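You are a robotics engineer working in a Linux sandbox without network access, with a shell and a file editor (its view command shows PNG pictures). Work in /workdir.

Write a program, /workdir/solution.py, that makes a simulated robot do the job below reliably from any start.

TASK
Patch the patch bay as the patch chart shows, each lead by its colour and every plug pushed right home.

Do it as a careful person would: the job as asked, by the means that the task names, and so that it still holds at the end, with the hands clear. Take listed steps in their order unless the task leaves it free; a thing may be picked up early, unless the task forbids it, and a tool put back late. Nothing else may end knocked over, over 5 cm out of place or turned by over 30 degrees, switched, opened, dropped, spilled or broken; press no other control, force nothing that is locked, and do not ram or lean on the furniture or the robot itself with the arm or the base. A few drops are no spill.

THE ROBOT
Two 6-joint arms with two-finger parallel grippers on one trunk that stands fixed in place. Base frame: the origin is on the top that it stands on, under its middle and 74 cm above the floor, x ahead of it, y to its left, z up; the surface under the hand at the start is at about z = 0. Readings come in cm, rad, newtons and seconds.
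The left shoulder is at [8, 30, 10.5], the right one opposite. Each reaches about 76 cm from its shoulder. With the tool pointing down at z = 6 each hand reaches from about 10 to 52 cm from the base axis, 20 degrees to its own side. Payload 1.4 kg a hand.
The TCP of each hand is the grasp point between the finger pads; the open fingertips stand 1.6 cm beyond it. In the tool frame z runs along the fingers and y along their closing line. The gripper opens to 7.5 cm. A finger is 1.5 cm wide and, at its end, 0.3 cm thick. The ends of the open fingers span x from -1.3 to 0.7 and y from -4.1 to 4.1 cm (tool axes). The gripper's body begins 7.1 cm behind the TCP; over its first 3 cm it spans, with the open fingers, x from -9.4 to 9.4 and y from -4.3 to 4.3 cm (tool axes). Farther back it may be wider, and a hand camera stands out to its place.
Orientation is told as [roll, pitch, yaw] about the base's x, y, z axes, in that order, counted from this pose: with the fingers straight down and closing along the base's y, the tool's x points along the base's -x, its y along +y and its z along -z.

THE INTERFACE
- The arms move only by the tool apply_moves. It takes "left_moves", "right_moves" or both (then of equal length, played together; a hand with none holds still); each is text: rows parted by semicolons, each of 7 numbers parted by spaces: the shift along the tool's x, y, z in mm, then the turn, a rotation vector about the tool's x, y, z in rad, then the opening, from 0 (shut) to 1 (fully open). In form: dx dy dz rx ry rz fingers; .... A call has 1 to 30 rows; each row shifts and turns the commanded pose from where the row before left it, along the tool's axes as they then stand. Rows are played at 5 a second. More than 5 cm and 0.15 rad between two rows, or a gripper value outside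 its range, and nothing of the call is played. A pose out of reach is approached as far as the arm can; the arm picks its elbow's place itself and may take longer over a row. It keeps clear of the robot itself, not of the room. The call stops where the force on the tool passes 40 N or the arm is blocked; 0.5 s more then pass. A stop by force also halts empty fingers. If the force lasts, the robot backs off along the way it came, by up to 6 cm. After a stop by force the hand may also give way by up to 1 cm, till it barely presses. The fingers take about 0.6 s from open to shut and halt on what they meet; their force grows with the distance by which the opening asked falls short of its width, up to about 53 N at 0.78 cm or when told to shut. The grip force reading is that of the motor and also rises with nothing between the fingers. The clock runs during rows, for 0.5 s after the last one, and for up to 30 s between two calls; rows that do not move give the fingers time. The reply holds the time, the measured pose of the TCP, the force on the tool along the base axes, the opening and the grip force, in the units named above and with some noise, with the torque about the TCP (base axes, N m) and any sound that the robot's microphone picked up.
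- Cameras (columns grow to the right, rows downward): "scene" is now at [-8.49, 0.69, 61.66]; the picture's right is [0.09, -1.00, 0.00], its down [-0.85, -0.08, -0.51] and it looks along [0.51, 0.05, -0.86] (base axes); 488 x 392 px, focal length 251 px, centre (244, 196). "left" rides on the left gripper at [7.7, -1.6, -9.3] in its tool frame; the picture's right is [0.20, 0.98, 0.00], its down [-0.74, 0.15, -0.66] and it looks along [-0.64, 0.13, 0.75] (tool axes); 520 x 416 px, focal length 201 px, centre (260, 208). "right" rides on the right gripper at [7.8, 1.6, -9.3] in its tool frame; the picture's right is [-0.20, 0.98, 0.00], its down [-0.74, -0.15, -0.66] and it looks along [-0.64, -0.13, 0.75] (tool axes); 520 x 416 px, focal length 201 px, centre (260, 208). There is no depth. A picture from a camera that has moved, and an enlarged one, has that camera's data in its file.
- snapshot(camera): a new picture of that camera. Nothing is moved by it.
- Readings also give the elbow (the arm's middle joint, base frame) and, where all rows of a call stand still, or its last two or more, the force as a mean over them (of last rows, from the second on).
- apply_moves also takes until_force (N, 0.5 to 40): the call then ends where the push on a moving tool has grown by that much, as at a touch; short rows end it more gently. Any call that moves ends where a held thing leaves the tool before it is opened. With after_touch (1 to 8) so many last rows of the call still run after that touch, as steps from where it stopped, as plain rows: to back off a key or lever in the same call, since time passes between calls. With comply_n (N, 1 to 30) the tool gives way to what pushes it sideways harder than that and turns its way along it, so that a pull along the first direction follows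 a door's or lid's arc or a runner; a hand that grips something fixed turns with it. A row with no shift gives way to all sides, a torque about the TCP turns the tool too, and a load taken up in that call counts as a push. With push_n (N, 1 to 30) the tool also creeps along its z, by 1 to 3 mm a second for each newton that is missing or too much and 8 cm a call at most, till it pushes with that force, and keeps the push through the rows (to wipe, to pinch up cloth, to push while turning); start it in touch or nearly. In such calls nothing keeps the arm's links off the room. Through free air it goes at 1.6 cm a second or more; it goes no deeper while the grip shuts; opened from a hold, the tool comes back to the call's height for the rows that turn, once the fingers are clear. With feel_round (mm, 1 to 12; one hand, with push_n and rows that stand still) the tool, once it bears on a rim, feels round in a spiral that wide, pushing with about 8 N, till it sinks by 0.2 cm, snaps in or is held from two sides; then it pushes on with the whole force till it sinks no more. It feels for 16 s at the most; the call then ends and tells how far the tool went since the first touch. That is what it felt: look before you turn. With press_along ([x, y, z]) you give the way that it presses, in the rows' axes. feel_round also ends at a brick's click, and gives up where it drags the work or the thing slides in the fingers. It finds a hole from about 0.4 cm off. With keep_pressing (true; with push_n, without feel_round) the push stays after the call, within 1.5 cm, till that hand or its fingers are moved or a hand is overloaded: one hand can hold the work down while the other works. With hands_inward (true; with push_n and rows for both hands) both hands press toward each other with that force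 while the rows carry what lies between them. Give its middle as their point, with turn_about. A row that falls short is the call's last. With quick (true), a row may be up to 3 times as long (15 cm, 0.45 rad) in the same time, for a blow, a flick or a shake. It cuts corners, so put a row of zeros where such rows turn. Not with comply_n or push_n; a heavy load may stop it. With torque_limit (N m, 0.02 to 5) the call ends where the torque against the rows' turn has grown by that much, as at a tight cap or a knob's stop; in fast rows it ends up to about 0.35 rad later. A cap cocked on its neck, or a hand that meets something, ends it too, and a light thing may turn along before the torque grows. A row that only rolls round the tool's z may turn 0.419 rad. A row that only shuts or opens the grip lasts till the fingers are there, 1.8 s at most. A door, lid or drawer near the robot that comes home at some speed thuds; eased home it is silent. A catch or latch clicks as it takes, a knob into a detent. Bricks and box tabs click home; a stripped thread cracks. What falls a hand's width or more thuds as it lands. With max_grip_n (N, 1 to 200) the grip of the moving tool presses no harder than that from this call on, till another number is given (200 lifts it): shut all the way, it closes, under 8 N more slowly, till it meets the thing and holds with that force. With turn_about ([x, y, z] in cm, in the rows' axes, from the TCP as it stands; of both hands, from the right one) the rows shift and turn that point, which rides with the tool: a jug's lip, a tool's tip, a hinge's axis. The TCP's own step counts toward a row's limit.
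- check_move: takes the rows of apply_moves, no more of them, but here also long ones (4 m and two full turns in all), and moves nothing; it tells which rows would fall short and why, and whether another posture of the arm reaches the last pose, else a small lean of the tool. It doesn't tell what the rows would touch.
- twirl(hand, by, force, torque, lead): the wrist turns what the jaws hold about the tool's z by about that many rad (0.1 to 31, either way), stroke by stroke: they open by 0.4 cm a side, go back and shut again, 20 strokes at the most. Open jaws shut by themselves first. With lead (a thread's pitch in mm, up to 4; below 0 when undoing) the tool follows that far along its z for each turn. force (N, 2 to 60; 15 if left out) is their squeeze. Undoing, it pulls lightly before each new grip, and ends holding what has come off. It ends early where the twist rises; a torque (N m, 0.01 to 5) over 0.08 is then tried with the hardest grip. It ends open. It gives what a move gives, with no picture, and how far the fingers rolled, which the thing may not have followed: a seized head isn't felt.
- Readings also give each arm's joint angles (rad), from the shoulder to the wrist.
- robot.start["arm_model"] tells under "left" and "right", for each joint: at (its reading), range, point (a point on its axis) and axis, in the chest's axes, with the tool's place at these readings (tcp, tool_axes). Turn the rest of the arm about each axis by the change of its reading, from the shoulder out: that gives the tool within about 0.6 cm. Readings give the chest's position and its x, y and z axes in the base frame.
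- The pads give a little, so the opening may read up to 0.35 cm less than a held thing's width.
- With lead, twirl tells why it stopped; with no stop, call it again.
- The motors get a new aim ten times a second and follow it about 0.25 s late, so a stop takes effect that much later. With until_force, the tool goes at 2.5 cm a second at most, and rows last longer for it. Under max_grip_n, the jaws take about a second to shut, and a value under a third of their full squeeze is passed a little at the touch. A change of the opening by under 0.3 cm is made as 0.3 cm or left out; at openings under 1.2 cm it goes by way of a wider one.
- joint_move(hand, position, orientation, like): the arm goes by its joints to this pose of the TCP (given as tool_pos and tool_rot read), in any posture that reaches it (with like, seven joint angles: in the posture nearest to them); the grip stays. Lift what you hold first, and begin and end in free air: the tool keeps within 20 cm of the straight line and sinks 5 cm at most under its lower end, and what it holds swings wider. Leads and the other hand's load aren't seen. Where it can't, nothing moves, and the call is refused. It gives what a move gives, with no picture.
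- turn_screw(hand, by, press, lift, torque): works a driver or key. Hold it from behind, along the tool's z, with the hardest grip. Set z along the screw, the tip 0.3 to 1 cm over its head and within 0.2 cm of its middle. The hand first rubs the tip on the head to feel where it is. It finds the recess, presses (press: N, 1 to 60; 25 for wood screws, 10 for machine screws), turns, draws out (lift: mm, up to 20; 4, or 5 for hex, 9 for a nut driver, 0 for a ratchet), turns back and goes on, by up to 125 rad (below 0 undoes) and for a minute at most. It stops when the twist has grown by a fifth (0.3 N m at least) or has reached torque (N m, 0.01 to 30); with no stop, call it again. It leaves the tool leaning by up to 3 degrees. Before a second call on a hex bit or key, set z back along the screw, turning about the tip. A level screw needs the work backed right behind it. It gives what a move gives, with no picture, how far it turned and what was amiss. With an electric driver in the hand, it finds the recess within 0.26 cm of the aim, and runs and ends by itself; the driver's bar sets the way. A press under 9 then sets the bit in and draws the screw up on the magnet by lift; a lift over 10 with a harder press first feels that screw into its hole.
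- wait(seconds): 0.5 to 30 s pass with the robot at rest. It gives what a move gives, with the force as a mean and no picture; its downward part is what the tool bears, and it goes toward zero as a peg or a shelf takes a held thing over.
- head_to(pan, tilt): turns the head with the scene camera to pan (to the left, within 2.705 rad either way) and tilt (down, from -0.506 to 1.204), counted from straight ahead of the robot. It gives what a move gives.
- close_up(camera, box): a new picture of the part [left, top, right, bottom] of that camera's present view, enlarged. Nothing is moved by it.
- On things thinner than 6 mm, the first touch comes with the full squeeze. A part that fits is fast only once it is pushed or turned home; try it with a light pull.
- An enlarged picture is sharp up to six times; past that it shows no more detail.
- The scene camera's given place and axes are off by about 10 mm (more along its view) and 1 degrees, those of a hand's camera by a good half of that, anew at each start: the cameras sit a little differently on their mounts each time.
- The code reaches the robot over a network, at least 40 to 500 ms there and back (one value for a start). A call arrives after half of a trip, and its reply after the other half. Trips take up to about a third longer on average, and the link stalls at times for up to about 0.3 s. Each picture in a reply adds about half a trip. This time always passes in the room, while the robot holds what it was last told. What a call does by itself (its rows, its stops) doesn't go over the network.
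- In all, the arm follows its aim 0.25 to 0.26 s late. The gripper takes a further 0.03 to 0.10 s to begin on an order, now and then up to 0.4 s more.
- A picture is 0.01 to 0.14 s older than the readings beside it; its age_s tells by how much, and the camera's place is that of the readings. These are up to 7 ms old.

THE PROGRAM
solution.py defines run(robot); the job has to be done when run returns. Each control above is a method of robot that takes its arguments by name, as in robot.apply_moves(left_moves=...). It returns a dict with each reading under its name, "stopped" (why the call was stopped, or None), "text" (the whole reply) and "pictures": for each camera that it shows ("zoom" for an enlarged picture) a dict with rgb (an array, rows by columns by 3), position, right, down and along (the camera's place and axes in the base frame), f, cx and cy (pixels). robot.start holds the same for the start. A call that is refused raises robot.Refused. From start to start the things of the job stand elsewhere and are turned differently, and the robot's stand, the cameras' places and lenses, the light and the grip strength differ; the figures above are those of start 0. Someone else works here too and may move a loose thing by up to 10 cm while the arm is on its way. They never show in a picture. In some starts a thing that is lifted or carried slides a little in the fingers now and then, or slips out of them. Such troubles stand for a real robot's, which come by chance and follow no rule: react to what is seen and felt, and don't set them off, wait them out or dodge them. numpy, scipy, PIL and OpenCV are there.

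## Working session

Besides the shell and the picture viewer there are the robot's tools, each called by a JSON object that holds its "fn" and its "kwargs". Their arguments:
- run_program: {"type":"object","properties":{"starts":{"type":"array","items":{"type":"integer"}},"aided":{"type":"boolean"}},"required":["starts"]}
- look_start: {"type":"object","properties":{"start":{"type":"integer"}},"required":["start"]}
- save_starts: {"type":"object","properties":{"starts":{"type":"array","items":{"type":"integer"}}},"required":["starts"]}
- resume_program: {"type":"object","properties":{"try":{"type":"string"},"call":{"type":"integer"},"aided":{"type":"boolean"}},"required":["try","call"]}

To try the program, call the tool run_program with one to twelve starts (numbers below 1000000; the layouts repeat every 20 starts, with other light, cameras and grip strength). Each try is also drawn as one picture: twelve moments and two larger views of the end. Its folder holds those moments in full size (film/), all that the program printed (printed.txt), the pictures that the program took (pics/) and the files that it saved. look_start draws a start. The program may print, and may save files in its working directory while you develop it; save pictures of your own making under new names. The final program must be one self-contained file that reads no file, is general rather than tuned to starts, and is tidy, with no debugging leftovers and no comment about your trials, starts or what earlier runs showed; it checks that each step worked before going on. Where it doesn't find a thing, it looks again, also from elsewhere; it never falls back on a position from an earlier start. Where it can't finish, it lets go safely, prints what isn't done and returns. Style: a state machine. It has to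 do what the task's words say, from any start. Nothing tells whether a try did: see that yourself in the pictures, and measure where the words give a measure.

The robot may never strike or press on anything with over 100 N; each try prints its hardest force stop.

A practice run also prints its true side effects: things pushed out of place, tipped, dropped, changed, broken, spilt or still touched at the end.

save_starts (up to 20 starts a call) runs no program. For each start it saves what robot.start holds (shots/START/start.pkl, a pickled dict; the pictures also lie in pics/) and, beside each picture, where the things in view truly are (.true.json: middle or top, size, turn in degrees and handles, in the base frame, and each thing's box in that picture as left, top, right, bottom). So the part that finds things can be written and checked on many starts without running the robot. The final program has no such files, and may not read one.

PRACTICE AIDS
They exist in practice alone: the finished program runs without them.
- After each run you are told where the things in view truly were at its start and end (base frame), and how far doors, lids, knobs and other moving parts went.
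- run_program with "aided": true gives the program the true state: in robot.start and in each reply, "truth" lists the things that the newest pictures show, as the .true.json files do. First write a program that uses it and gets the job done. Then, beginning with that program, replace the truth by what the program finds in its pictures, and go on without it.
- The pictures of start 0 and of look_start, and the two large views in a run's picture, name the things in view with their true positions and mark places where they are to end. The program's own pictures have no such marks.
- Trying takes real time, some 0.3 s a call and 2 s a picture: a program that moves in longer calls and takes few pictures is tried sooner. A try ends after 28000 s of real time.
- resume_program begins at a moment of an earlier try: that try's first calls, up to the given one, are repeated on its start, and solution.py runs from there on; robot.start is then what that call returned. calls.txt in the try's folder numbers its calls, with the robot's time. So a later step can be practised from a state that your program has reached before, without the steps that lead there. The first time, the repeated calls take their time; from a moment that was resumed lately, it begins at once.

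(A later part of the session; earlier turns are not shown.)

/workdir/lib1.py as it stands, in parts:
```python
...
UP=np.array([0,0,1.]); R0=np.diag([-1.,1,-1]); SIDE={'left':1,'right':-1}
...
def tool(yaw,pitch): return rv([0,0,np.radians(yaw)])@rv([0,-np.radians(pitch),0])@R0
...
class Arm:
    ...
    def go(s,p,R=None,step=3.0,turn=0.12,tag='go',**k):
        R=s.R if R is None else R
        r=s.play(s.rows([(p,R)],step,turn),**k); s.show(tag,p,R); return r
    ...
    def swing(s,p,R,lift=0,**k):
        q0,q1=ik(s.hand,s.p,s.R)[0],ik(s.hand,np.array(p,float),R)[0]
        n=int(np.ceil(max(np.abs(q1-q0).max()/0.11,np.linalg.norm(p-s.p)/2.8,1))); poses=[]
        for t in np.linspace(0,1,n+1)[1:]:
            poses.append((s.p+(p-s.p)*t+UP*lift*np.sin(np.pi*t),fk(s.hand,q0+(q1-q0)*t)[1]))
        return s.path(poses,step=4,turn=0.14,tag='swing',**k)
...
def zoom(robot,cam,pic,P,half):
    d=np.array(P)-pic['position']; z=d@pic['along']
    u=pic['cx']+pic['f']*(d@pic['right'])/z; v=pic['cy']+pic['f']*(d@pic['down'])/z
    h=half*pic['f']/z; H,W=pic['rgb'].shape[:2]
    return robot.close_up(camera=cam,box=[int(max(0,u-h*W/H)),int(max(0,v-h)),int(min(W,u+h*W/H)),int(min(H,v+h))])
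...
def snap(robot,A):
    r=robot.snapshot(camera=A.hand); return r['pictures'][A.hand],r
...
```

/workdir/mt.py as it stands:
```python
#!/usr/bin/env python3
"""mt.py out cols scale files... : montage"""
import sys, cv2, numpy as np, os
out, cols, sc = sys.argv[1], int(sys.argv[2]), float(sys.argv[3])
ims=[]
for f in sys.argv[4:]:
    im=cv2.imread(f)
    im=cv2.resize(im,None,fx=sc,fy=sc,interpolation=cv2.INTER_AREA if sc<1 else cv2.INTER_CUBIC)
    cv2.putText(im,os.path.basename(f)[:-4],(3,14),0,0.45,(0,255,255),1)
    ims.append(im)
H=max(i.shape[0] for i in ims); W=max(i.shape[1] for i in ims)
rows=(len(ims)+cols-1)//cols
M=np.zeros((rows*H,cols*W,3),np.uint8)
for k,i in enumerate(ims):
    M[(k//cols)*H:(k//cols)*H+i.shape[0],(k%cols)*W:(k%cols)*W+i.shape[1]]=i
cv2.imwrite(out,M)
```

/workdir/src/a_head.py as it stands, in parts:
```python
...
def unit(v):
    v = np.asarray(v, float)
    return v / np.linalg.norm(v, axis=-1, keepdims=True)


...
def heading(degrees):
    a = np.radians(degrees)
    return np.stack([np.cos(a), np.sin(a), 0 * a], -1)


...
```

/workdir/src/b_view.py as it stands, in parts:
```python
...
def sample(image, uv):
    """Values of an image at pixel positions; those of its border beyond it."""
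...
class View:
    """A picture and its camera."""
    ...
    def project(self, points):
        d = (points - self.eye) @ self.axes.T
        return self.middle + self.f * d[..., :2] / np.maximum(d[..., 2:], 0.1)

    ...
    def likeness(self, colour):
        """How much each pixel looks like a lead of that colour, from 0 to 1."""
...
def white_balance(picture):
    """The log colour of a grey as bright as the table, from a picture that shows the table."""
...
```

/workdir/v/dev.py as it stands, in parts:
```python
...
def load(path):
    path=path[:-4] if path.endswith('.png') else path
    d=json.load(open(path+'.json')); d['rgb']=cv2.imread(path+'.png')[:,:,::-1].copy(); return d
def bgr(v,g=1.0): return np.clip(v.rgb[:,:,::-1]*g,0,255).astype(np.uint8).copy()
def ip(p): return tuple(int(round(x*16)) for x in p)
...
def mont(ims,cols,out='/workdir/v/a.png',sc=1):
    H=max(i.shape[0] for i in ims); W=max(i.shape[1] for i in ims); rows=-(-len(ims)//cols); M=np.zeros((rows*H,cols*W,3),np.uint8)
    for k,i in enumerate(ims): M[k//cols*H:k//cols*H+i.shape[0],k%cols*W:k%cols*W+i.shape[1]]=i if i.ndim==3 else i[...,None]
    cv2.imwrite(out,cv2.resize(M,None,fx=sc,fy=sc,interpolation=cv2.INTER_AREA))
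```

View /workdir/v/a.png

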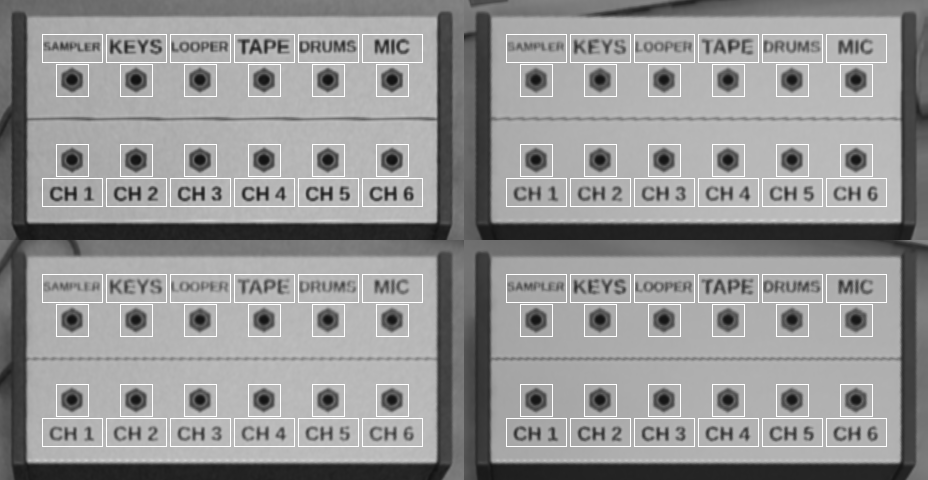

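```bash
cd /workdir; python3 mt.py v/a.png 4 0.95 $(for s in 0 4 6 8; do ls runs/010_start$s/pics/0*_zoom.png | sed -n 4p; done)
```

```text
(no output)
```

View /workdir/v/a.png

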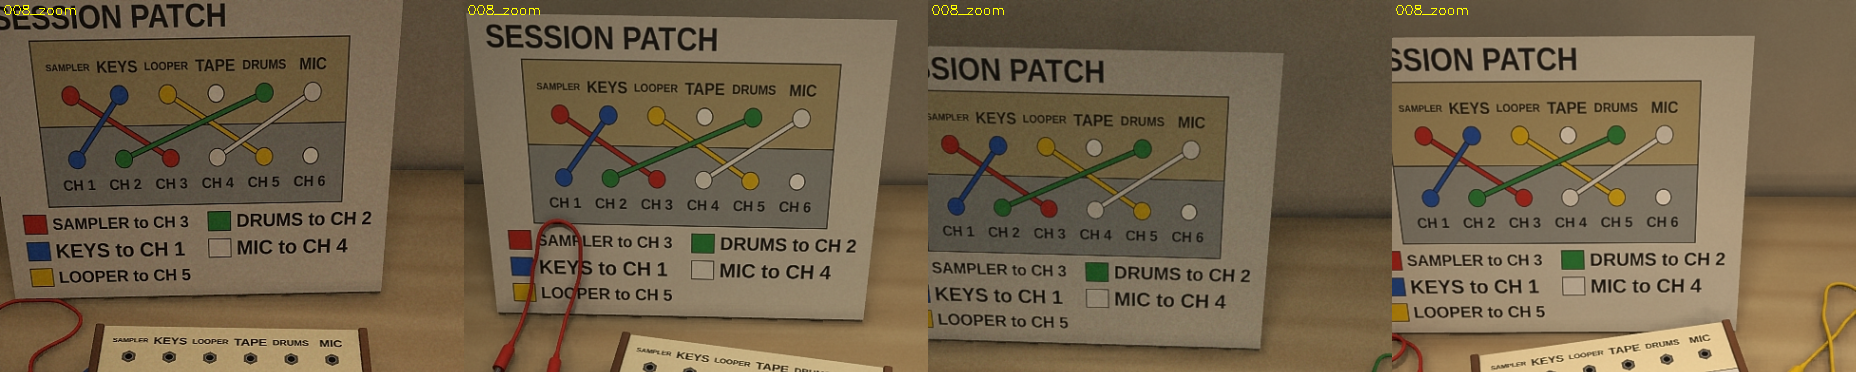

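```bash
cd /workdir; cat > src/e_chart.py <<'EOF'
# ---------------------------------------------------------------- the chart, the wall, the fingers

def joined_dots(like):
    """The two thick spots of one colour that a line of that colour joins, the upper one first."""
    depth = cv2.GaussianBlur(cv2.distanceTransform((like > 0.5).astype(np.uint8), cv2.DIST_L2, 5), (0, 0), 1.2)
    spots = np.argwhere((depth == cv2.dilate(depth, np.ones((15, 15)))) & (depth > 2.5))[:, ::-1]
    best, pair = 0, None
    for a in spots:
        for b in spots:
            size = min(depth[a[1], a[0]], depth[b[1], b[0]])
            if b[1] - a[1] > 5 * size and sample(like, np.linspace(a, b, 40)).mean() > 0.6 and size > best:
                best, pair = size, np.array([a, b], float)
    return pair, best


def row_of_dots(grey, known, radius):
    """All six dots of a row, from its coloured ones: the others are light discs at the same pitch."""
    known = known[np.argsort(known[:, 0])]
    gaps = np.diff(known[:, 0])
    slots = np.r_[0, np.cumsum(np.round(gaps / gaps.min()))].astype(int)
    step, first = np.polyfit(slots, known, 1)
    ring = radius * heading(np.arange(0, 360, 30))[:, :2]

    def lightness(slot):
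        spot = first + slot * step
        return sample(grey, spot + 0.4 * ring).mean() - np.median(sample(grey, spot + 1.9 * ring))

    rows = [range(start, start + 6) for start in range(slots[-1] - 5, 1)]
    worths = [min(lightness(slot) for slot in row if slot not in slots) for row in rows]
    if not rows or max(worths) < 0.08:
        return None
    return first + np.array(rows[np.argmax(worths)])[:, None] * step


def read_chart(view):
    """For each colour its back and its front jack's column, and the dots' pixels; None if unclear."""
    found = {colour: joined_dots(view.likeness(colour)) for colour in HUES}
    if any(pair is None for pair, _ in found.values()):
        return None
    radius = np.median([size for _, size in found.values()]) + 1
    rows = [row_of_dots(view.grey, np.array([pair[r] for pair, _ in found.values()]), radius) for r in (0, 1)]
    if any(row is None for row in rows):
        return None
    chart = {colour: tuple(int(np.linalg.norm(rows[r] - pair[r], axis=1).argmin()) for r in (0, 1))
             for colour, (pair, _) in found.items()}

    def white_line(columns):
        line = np.linspace(rows[0][columns[0]], rows[1][columns[1]], 50)[8:-8]
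        aside = unit(line[-1] - line[0])[::-1] * [1, -1]
        middle = np.max([sample(view.grey, line + k * aside) for k in (-1, 0, 1)], axis=0)
        flanks = np.max([sample(view.grey, line + k * radius * aside) for k in (-1, 1)], axis=0)
        return np.median(middle - flanks)

    free = [set(range(6)) - {columns[r] for columns in chart.values()} for r in (0, 1)]
    chart['white'] = max(((back, front) for back in free[0] for front in free[1]), key=white_line)
    return (chart, np.array(rows)) if white_line(chart['white']) > 0.08 else None


def chart_middle(view):
    """The pixel around which the chart's colours gather, beyond the bay."""
    v, u = np.indices(view.grey.shape)
    rays = view.rays(np.dstack([u, v]))
    beyond = (rays[..., 2] > -0.05) | (view.eye[0] - view.eye[2] * rays[..., 0] / np.minimum(rays[..., 2], -0.05) > 60)
    near = [cv2.GaussianBlur(view.likeness(colour) * beyond, (0, 0), 16) for colour in HUES]
    together = np.prod(near, axis=0)
    return np.array(np.unravel_index(together.argmax(), together.shape)[::-1], float)


def table_edge(view, sign):
    """How far the table reaches on one side, as y = a + b * x; far away if no edge is in view."""
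    x = np.arange(16.0, 52.0)
    best, edge = 0.1, (90.0 * sign, 0.0)
    for slope in np.arange(-0.2, 0.21, 0.02):
        starts = sign * np.arange(34, 70, 0.25) - 34 * slope
        line = np.dstack(np.broadcast_arrays(x, starts[:, None] + slope * x, 0))
        inner, outer = (sample(view.grey, view.project(line + [0, sign * d, 0])) for d in (-0.7, 0.7))
        drop = np.percentile(inner - outer, 35, axis=1)
        if drop.max() > best:
            best, edge = drop.max(), (starts[drop.argmax()], slope)
    return edge


def finger_tip(view, other, expected, down):
    """The pixel of a fingertip's end, where `other` shows the same view with the finger elsewhere."""
    scale = view.f / 13
    darker = cv2.GaussianBlur(other.grey - view.grey, (0, 0), 1.0)
    v, u = np.indices(darker.shape)
    near = np.hypot(u - expected[0], v - expected[1]) < 1.5 * scale
    level = np.percentile(darker[near], 96)
    count, labels, stats, _ = cv2.connectedComponentsWithStats((near & (darker > 0.5 * level)).astype(np.uint8))
    if level < 0.2 or count < 2:
        return None
    pixels = np.argwhere(labels == 1 + stats[1:, cv2.CC_STAT_AREA].argmax())[:, ::-1]
    depth = pixels @ down
    end = pixels[depth < depth.min() + 0.12 * scale]
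    return end.mean(axis=0) - (np.mean(end @ down) - depth.min()) * down


EOF
cat > v/t4.py <<'EOF'
exec(open('/workdir/v/dev.py').read())
ims=[]
for s in range(10):
    d=f'runs/010_start{s}/pics/'; F=sorted(glob.glob(d+'0*_zoom.png')); sc=load(sorted(glob.glob(d+'*_scene.png'))[-1]); tone=white_balance(sc)
    v=View(sc,tone); t=time.time(); r=read_chart(View(load(F[3]),tone)); m=chart_middle(v); e=[table_edge(v,g) for g in(1,-1)]
    print(s,r and r[0],m,np.array(e).ravel(),'%.1f'%(time.time()-t))
    im=bgr(v,1.4); cv2.circle(im,tuple(m.astype(int)),5,(255,255,0),2)
    for a,b in e: cv2.line(im,ip(v.project(np.array([10,a+10*b,0]))),ip(v.project(np.array([55,a+55*b,0]))),(255,255,0),1,cv2.LINE_AA,4)
    ims.append(im[:300])
    if r:
        z=View(load(F[3]),tone)
        def f(x): 
            P=np.array([[[x[0],x[1],x[2]]+(2.5-c)*4.0*heading(90+x[3])+(1-rr)*x[5]*(np.cos(x[4])*UP+np.sin(x[4])*heading(x[3])) for c in range(6)] for rr in(0,1)]); return (z.project(P)-r[1]).ravel()
        o=least_squares(f,[55,0,15,0,0.3,6]); print('   ',o.x,np.abs(o.fun).max())
mont(ims[:8],4)
v=View(load('runs/010_start0/pics/004_scene'))
EOF
rm -f v/a.png; python3 v/t4.py
```

```text
0 {'red': (0, 2), 'blue': (1, 0), 'yellow': (2, 4), 'green': (4, 1), 'white': (5, 3)} [211.  93.] [ 48.82   0.02 -90.     0.  ] 0.1
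    [47.12  3.29 24.85  1.95  0.45  4.99] 0.5353143389712045
1 {'red': (0, 2), 'blue': (1, 0), 'yellow': (2, 4), 'green': (4, 1), 'white': (5, 3)} [254. 106.] [ 41.  -0. -90.   0.] 0.1
    [45.71 -7.57 22.9   2.55  0.53  4.94] 0.298814084630294
2 {'red': (0, 2), 'blue': (1, 0), 'yellow': (2, 4), 'green': (4, 1), 'white': (5, 3)} [221. 116.] [ 48.25  -0.   -90.     0.  ] 0.1
    [45.33  1.71 23.38 -3.16  0.54  4.99] 0.7477252927371296
3 {'red': (0, 2), 'blue': (1, 0), 'yellow': (2, 4), 'green': (4, 1), 'white': (5, 3)} [257. 118.] [ 47.57   0.02 -90.     0.  ] 0.1
    [47.42 -9.33 23.35  1.17  0.48  5.  ] 0.501062970494587
4 {'red': (0, 2), 'blue': (1, 0), 'yellow': (2, 4), 'green': (4, 1), 'white': (5, 3)} [224. 126.] [ 44.5  -0.  -90.    0. ] 0.1
    [45.79  1.57 23.8  -1.75  0.49  4.99] 0.29227454542927944
5 {'red': (0, 2), 'blue': (1, 0), 'yellow': (2, 4), 'green': (4, 1), 'white': (5, 3)} [240. 124.] [ 44.    -0.   -67.58   0.12] 0.1
    [42.98 -3.78 22.49 -5.56  0.49  5.04] 0.6578154984520097
6 {'red': (0, 2), 'blue': (1, 0), 'yellow': (2, 4), 'green': (4, 1), 'white': (5, 3)} [204. 132.] [ 56.75  -0.   -90.     0.  ] 0.1
    [43.36  7.77 22.4  -1.97  0.52  5.  ] 0.525133859588891
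7 {'red': (0, 2), 'blue': (1, 0), 'yellow': (2, 4), 'green': (4, 1), 'white': (5, 3)} [223. 116.] [ 45.32   0.02 -60.5   -0.  ] 0.1
    [48.54  1.19 22.24  2.54  0.55  4.98] 0.4062394861231269
8 {'red': (0, 2), 'blue': (1, 0), 'yellow': (2, 4), 'green': (4, 1), 'white': (5, 3)} [208. 131.] [ 47.5   -0.   -64.65   0.1 ] 0.1
    [44.23  6.72 23.03  0.56  0.52  4.98] 0.379706387846511
9 {'red': (0, 2), 'blue': (1, 0), 'yellow': (2, 4), 'green': (4, 1), 'white': (5, 3)} [233. 125.] [ 54.25  -0.   -90.     0.  ] 0.1
    [44.77 -1.8  23.61  5.79  0.45  5.  ] 0.7038865554503673
```

View /workdir/v/a.png

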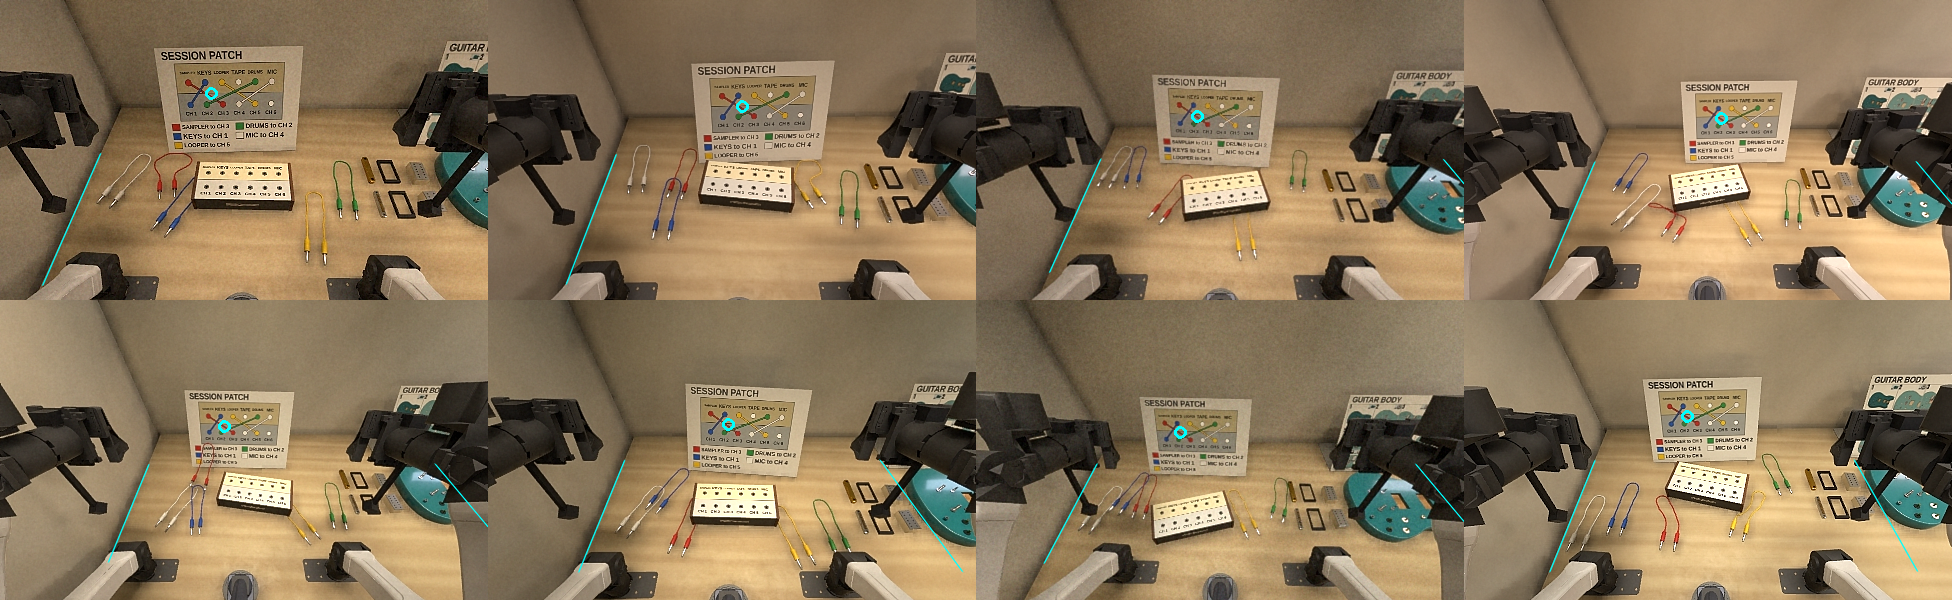

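```bash
cd /workdir; cat > t.py <<'EOF'
def run(robot):
    A=Arm(robot,'left'); c=np.array([35.0,24.9,0.7]); R=tool(-80,-10)
    A.swing(c+[0,0,9],R); A.go(c+[0,0,4],R); A.go(c+[0,0,3],R)
    pic,r=snap(robot,A); zoom(robot,'left',pic,c,3.3); zoom(robot,'left',pic,c+[-2,0,0],2);  zoom(robot,'left',pic,c+[2,0,0],2)
EOF
cat lib1.py ex.py t.py > solution.py
```

```text
(no output)
```

{"fn": "resume_program", "kwargs": {"try": "025_start0", "call": 0, "aided": true}}

```text
refused: call: 1 to 74 in that try
```

```bash
cd /workdir; ls runs/026*/pics; python3 mt.py v/a.png 3 1.2 runs/026*/pics/*zoom.png
```

```text
ls: cannot access 'runs/026*/pics': No such file or directory
[ WARN:0@0.006] global loadsave.cpp:275 findDecoder imread_('runs/026*/pics/*zoom.png'): can't open/read file: check file path/integrity
Traceback (most recent call last):
  File "/workdir/mt.py", line 8, in <module>
    im=cv2.resize(im,None,fx=sc,fy=sc,interpolation=cv2.INTER_AREA if sc<1 else cv2.INTER_CUBIC)
cv2.error: OpenCV(4.12.0) /io/opencv/modules/imgproc/src/resize.cpp:4208: error: (-215:Assertion failed) !ssize.empty() in function 'resize'
```

View /workdir/v/a.png

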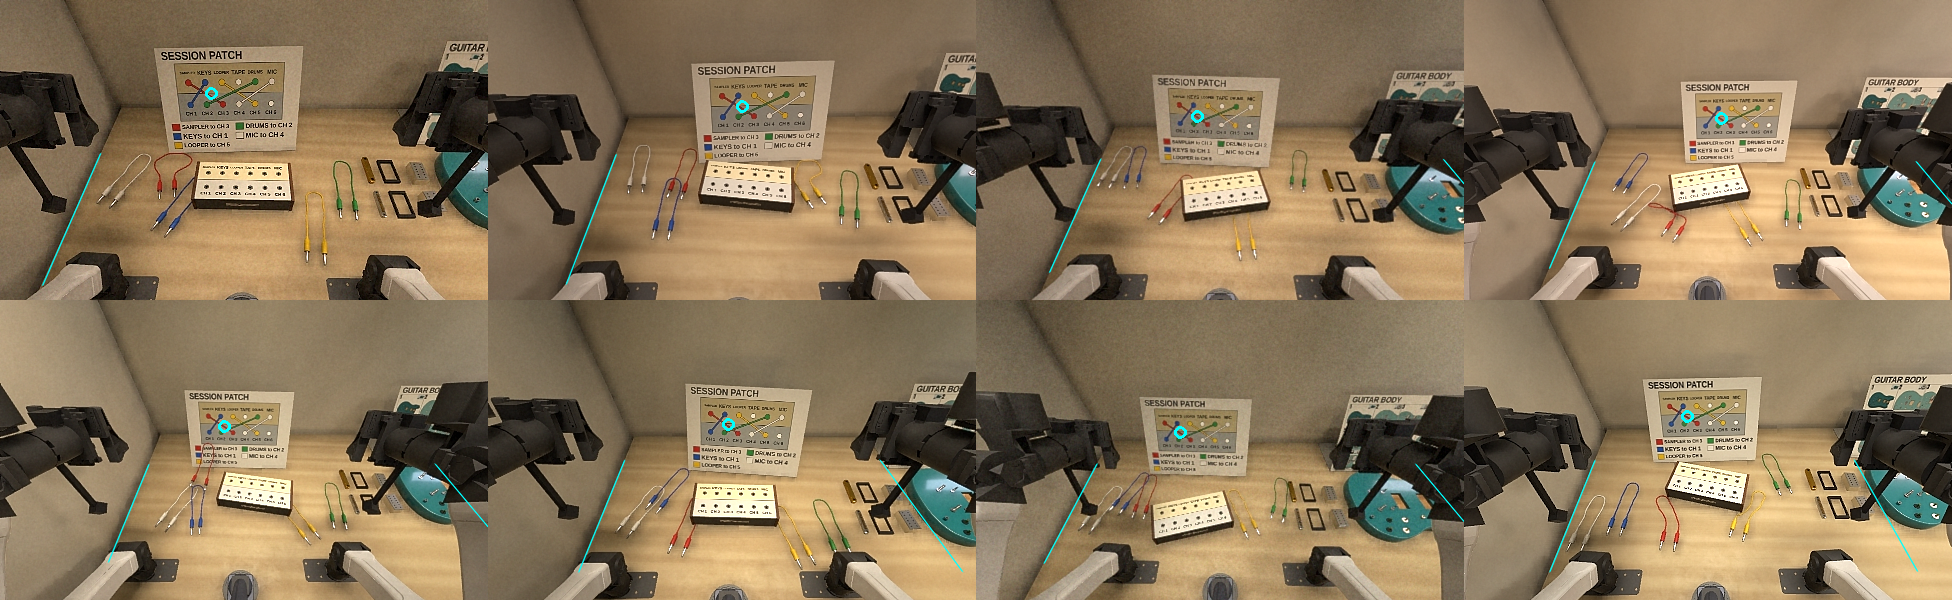

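```bash
cd /workdir; ls; ls src v runs | head -120; wc -l src/*.py lib1.py ex.py t.py
```

```text
ex.py
kin.py
kin2.py
lib0.py
lib1.py
log.txt
mont.py
mt.py
pic.py
pics
runs
shots
solution.py
src
start0
t.py
v
runs:
002_start1
003_start0
004_start0
005_start0
006_start0
007_start0
008_start0
009_start0
010_start0
010_start1
010_start2
010_start3
010_start4
010_start5
010_start6
010_start7
010_start8
010_start9
011_start0
011_start7
012_start0
013_start0
014_start0
015_start0
016_start0
017_start0
018_start0
019_start0
020_start0
021_start0
022_start0
023_start0
024_start0
024_start7
025_start0

src:
a_head.py
b_view.py
c_plug.py
d_bay.py
e_chart.py

v:
a.png
b.png
col.py
dev.py
fing.py
id.py
id2.py
m0.png
m1.png
print0.npy
t1.py
t2.py
t3.py
t4.py
   68 src/a_head.py
   85 src/b_view.py
  141 src/c_plug.py
   98 src/d_bay.py
   98 src/e_chart.py
   80 lib1.py
   46 ex.py
    4 t.py
  620 total
```

```bash
cd /workdir; cat src/a_head.py src/b_view.py src/c_plug.py
```

```text
"""Patches a patch bay as its chart shows.

One hand picks a lying plug by its pin and stands it up; the other takes it by the barrel, finds the
jack with its own camera and rocks the plug in under a firm push until it snaps home.
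Lengths are in cm, in the robot's base frame unless a name says otherwise.
"""
from collections import namedtuple

import cv2
import numpy as np
from scipy.optimize import least_squares
from scipy.spatial.transform import Rotation

UP = np.array([0.0, 0.0, 1.0])

# A plug: a pin, then a barrel. It is told by the barrel's middle and the direction of the pin.
PIN_LENGTH, PIN_RADIUS = 3.0, 0.32
BARREL_HALF, BARREL_RADIUS = 1.65, 0.7
TIP = BARREL_HALF + PIN_LENGTH
Plug = namedtuple('Plug', 'centre axis score')

# The bay, in its own axes: x to the back, y to the left, z up, from the middle of the panel.
PANEL_Z = 5.8
BAY_HALF = np.array([6.7, 13.8])
JACKS = np.array([[[x, 10.0 - 4.0 * column, 0.0] for column in range(6)] for x in (2.5, -2.5)])
Pose = namedtuple('Pose', 'p R')


def unit(v):
    v = np.asarray(v, float)
    return v / np.linalg.norm(v, axis=-1, keepdims=True)


def turn(rotvec):
    return Rotation.from_rotvec(rotvec).as_matrix()


def rotvec(matrix):
    return Rotation.from_matrix(matrix).as_rotvec()


def turn_onto(a, b):
    """The smallest rotation that takes the unit vector a to b."""
    w = np.cross(a, b)
    return turn(w * np.arctan2(np.linalg.norm(w), a @ b) / max(np.linalg.norm(w), 1e-9))


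def heading(degrees):
    a = np.radians(degrees)
    return np.stack([np.cos(a), np.sin(a), 0 * a], -1)


def bearing(v):
    return float(np.degrees(np.arctan2(v[1], v[0])))


def about_z(degrees):
    return turn(np.radians(degrees) * UP)


def flat_distance(a, b):
    return float(np.hypot(a[0] - b[0], a[1] - b[1]))


def ramp(x, low, high):
    return np.clip((x - low) / (high - low), 0, 1)


# ---------------------------------------------------------------- pictures

# Colours as (log R/G, log B/G), counted from neutral grey.
HUES = {'red': (1.2, -0.19), 'blue': (-0.41, 0.61), 'yellow': (0.19, -1.54), 'green': (-0.76, -0.65)}
WOOD = np.array([0.11, -0.22])
COLOURS = (*HUES, 'white')


def log_colours(rgb, blur=0.8):
    return np.log(cv2.GaussianBlur(np.asarray(rgb, np.float32), (0, 0), blur) + 6)


def chroma(logs):
    return logs[..., [0, 2]] - logs[..., [1]]


def sample(image, uv):
    """Values of an image at pixel positions; those of its border beyond it."""
    points = np.asarray(uv, np.float32).reshape(-1, 2)
    count = len(points)
    points = np.resize(points, (-(-count // 512), 512, 2))
    values = cv2.remap(image, points, None, cv2.INTER_LINEAR, borderMode=cv2.BORDER_REPLICATE)
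    return values.reshape(-1, *image.shape[2:])[:count].reshape(*np.shape(uv)[:-1], *image.shape[2:])


class View:
    """A picture and its camera."""

    def __init__(self, picture, tone=0.0):
        self.rgb = np.asarray(picture['rgb'], np.float32)
        self.eye = np.array(picture['position'], float)
        self.axes = np.array([picture['right'], picture['down'], picture['along']], float)
        self.f = picture['f']
        self.middle = np.array([picture['cx'], picture['cy']]) - 0.5
        self.size = np.array(self.rgb.shape[1::-1])
        self.logs = (log_colours(self.rgb) - tone).astype(np.float32)
        self.grey = self.logs.mean(axis=2)

    def move(self, shift, rotation=np.eye(3), about=None):
        """Corrects the camera's pose."""
        about = self.eye if about is None else about
        self.eye = about + rotation @ (self.eye - about) + shift
        self.axes = self.axes @ rotation.T
        return self

    def project(self, points):
        d = (points - self.eye) @ self.axes.T
        return self.middle + self.f * d[..., :2] / np.maximum(d[..., 2:], 0.1)

    def shows(self, points, margin=0):
        uv = self.project(points)
        return np.all((uv >= margin) & (uv <= self.size - 1 - margin), axis=-1)

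    def rays(self, uv):
        xy = (np.asarray(uv, float) - self.middle) / self.f
        return unit(xy @ self.axes[:2] + self.axes[2])

    def on_plane(self, uv, point, normal=UP):
        rays = self.rays(uv)
        return self.eye + rays * ((point - self.eye) @ normal / (rays @ normal))[..., None]

    def likeness(self, colour):
        """How much each pixel looks like a lead of that colour, from 0 to 1."""
        c = chroma(self.logs)
        if colour == 'white':
            towards_grey = 1 - c @ WOOD / (WOOD @ WOOD)
            like = ramp(towards_grey, 0.3, 0.65) * ramp(np.linalg.norm(c, axis=2), 0.36, 0.22)
            return (like * ramp(self.grey, -0.9, -0.45)).astype(np.float32)
        hue = np.array(HUES[colour])
        along = c @ hue / (hue @ hue)
        across = np.abs(c @ [-hue[1], hue[0]]) / (hue @ hue)
        low = 0.4 if colour == 'yellow' else 0.3
        return (ramp(along, low, low + 0.22) * ramp(across / np.maximum(along, 0.1), 0.5, 0.3)).astype(np.float32)


def white_balance(picture):
    """The log colour of a grey as bright as the table, from a picture that shows the table."""
    view = View(picture)
    spots = np.mgrid[12:42:0.5, -36:36:0.5, 0:1].reshape(3, -1).T
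    logs = sample(view.logs, view.project(spots[view.shows(spots)]))
    logs = logs[(np.linalg.norm(chroma(logs) - [0.2, -0.4], axis=1) < 0.22) & (logs[:, 1] > np.median(logs[:, 1]) - 0.3)]
    red, blue = np.median(chroma(logs), axis=0) - WOOD
    return np.median(logs[:, 1]) + np.array([red, 0, blue])


# ---------------------------------------------------------------- plugs

def plug_scores(view, like, centres, axes, apart):
    """How well the picture shows a plug at each centre (rows) with each axis (columns).

    `apart` is how far a background of the plug's own colour counts against it.
    """
    sight = unit(centres - view.eye)[:, None]
    across = np.cross(axes[None], sight)
    sine = np.maximum(np.linalg.norm(across, axis=-1, keepdims=True), 0.3)
    across = across / sine
    rim = BARREL_RADIUS * np.sqrt(1 - np.minimum(sine, 1) ** 2) / sine

    def pixels(along, side, beyond=0):
        along, side = (x.ravel() for x in np.meshgrid(along, side))
        along = along + np.sign(along) * beyond
        return view.project(centres[:, None, None] + along[..., None] * axes[None, :, None]
                            + side[:, None] * across[:, :, None])

    def edge(inner, outer):
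        step = np.linalg.norm(sample(view.logs, inner) - sample(view.logs, outer), axis=-1)
        return (sample(like, inner) * ramp(step, 0.08, 0.35)).mean(axis=-1)

    body = np.linspace(-1.3, 1.3, 5)
    filled = sample(like, pixels(body, [-0.3, 0, 0.3])).mean(axis=-1)
    sides = [edge(pixels(body, [0.5 * s]), pixels(body, [0.92 * s])) for s in (-1, 1)]
    ends = edge(pixels([-1.35, 1.35], [-0.45, 0.45]), pixels([-1.9, 1.9], [-0.55, 0.55], 0.6 * rim))
    cable = sample(like, pixels([-2.0, -2.4, -2.8], [0], rim)).mean(axis=-1)
    pin = [2.2, 2.7, 3.2, 3.7]
    metal = sample(view.logs, pixels(pin, [-0.15, 0.15], 0.6 * rim))
    beside = sample(view.logs, pixels(pin, [-0.6, 0.6], 0.6 * rim))
    stands_out = ramp(np.linalg.norm(metal - beside, axis=-1), 0.1, 0.5).mean(axis=-1)
    coloured = sample(like, pixels(pin, [-0.15, 0, 0.15], rim)).mean(axis=-1)
    barrel = filled * (0.3 * (sides[0] + sides[1]) + 0.2 * np.minimum(*sides) + 0.2 * ends)
    ahead, behind = (sample(like, pixels([s], np.linspace(-1.2, 1.2, 9), rim)).max(axis=-1) for s in (5.5, -5.5))
    around = [sample(like, pixels(body, [-1.15, 1.15])).mean(axis=-1),
              sample(like, pixels([-2.4, -2.9], [-0.6, 0.6], rim)).mean(axis=-1)]
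    alone = (1 - apart * around[0]) * (1 - apart * around[1])
    return barrel * alone * (0.55 + 0.2 * cable + 0.17 * stands_out - 0.2 * coloured + 0.08 * (behind - ahead))


def find_plugs(view, colour, point, normal, axes, allowed, least=0.4, apart=0.7):
    """Plugs whose barrels lie in a plane, best first. `allowed` tells where to look in it."""
    like = view.likeness(colour)
    scale = view.f / np.linalg.norm(point - view.eye)
    width = max(2, int(0.5 * scale))
    solid = (cv2.blur(like, (width, width)) > 0.7) & (apart * cv2.blur(like, (7 * width, 7 * width)) < 0.5)
    stride = max(1, int(0.14 * scale))
    uv = np.argwhere(solid[::stride, ::stride])[:, ::-1] * stride
    centres = view.on_plane(uv, point, normal)
    centres = centres[allowed(centres) & ((centres - view.eye) @ view.axes[2] > 0)]
    if not len(centres):
        return []
    scores = np.vstack([plug_scores(view, like, centres[i:i + 200], axes, apart)
                        for i in range(0, len(centres), 200)])
    found = []
    for i in np.argsort(-scores.max(axis=1)):
        if scores[i].max() < least:
            break
        if all(np.linalg.norm(centres[i] - other.centre) > 1.3 + abs(unit(centres[i] - other.centre) @ other.axis)
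               for other in found):
            found.append(Plug(centres[i], axes[scores[i].argmax()], float(scores[i].max())))
    return found


def barrel_outline(view, centre, axis):
    """Corners and outward normals of the barrel's convex outline in a picture."""
    a = unit(np.cross(axis, centre - view.eye))
    angles = np.linspace(0, 2 * np.pi, 32, endpoint=False)[:, None]
    ring = np.cos(angles) * a + np.sin(angles) * np.cross(axis, a)
    bevel = 0.07
    rings = [centre + end * (BARREL_HALF - cut) * axis + (BARREL_RADIUS - bevel + cut) * ring
             for end in (-1, 1) for cut in (0, bevel)]
    uv = view.project(np.vstack(rings))
    corners = uv[cv2.convexHull(uv.astype(np.float32), returnPoints=False).ravel()]
    edges = unit(np.roll(corners, -1, axis=0) - corners)
    normals = edges[:, ::-1] * [1, -1]
    return corners, normals * np.sign(np.sum(normals * (corners - corners.mean(axis=0))))


def outline_edges(view, like, centre, axis, reach):
    """Where the picture has the barrel's edge, within `reach` cm of the outline of that pose."""
    corners, normals = barrel_outline(view, centre, axis)
    lengths = np.linalg.norm(np.roll(corners, -1, axis=0) - corners, axis=1)
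    ends = np.cumsum(lengths)
    places = np.linspace(0, ends[-1], 120, endpoint=False)
    side = np.searchsorted(ends, places, side='right')
    normals = normals[side]
    points = corners[side] + (places - ends[side] + lengths[side])[:, None] * unit(
        np.roll(corners, -1, axis=0) - corners)[side]
    scale = view.f / np.linalg.norm(centre - view.eye)
    offsets = np.arange(-reach * scale - 1, reach * scale + 1.01, 0.5)
    lines = points[:, None] + offsets[:, None] * normals[:, None]
    smooth = cv2.GaussianBlur(view.rgb, (0, 0), 1.0)
    near, far = normals[:, None], max(2.5, 0.1 * scale) * normals[:, None]
    slope = np.linalg.norm(sample(smooth, lines + near) - sample(smooth, lines - near), axis=-1)
    step = np.linalg.norm(sample(view.logs, lines + far) - sample(view.logs, lines - far), axis=-1)
    inside = sample(like, lines - far)
    worth = inside * ramp(step, 0.08, 0.3) * (1.1 - sample(like, lines + far))
    worth = cv2.GaussianBlur(worth.astype(np.float32), (0, 0), 3.0, sigmaY=0.6)
    merit = slope * worth * np.exp(-0.5 * (offsets / (reach * scale + 1)) ** 2)
    peak = (slope[:, 1:-1] >= slope[:, :-2]) & (slope[:, 1:-1] > slope[:, 2:])
    best = 1 + np.argmax(merit[:, 1:-1] * peak, axis=1)
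    rows = np.arange(len(points))
    before, at, after = (slope[rows, best + k] for k in (-1, 0, 1))
    fine = np.clip(0.25 * (before - after) / np.minimum(before - 2 * at + after, -1e-6), -0.5, 0.5)
    good = peak[rows, best - 1] & (inside[rows, best] > 0.4) & (step[rows, best] > 0.12)
    edges = points + (offsets[best] + fine)[:, None] * normals
    return edges[good & np.all((edges > 3) & (edges < view.size - 4), axis=1)]


def fit_plug(view, colour, guess, doubt=(1.0, 0.3), reaches=(0.4, 0.25, 0.12, 0.08)):
    """Fits the barrel's outline. `doubt` is the guess's error in cm and rad.

    The score is the share of the outline that the picture bears out.
    """
    like = view.likeness(colour)
    scale = view.f / np.linalg.norm(guess.centre - view.eye)
    a = unit(np.cross(guess.axis, guess.centre - view.eye))
    tilts = np.array([a, np.cross(guess.axis, a)])

    def pose(x):
        return guess.centre + x[:3], unit(guess.axis + x[3:] @ tilts)

    def misses(x, points):
        corners, normals = barrel_outline(view, *pose(x))
        return np.max(points @ normals.T - np.sum(corners * normals, axis=1), axis=1) / scale

    def residuals(x, points, noise):
        return np.r_[0.4 * np.arctan(misses(x, points) / noise), x[:3] / doubt[0], x[3:] / doubt[1]]

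    x = np.zeros(5)
    for reach in reaches:
        points = outline_edges(view, like, *pose(x), reach)
        if len(points) < 25:
            return Plug(*pose(x), 0.0)
        x = least_squares(residuals, x, args=(points, reach / 4), diff_step=None, x_scale=[1, 1, 1, 0.3, 0.3],
                          max_nfev=25).x
    return Plug(*pose(x), float(np.sum(np.abs(misses(x, points)) < 0.04) / 120))
```

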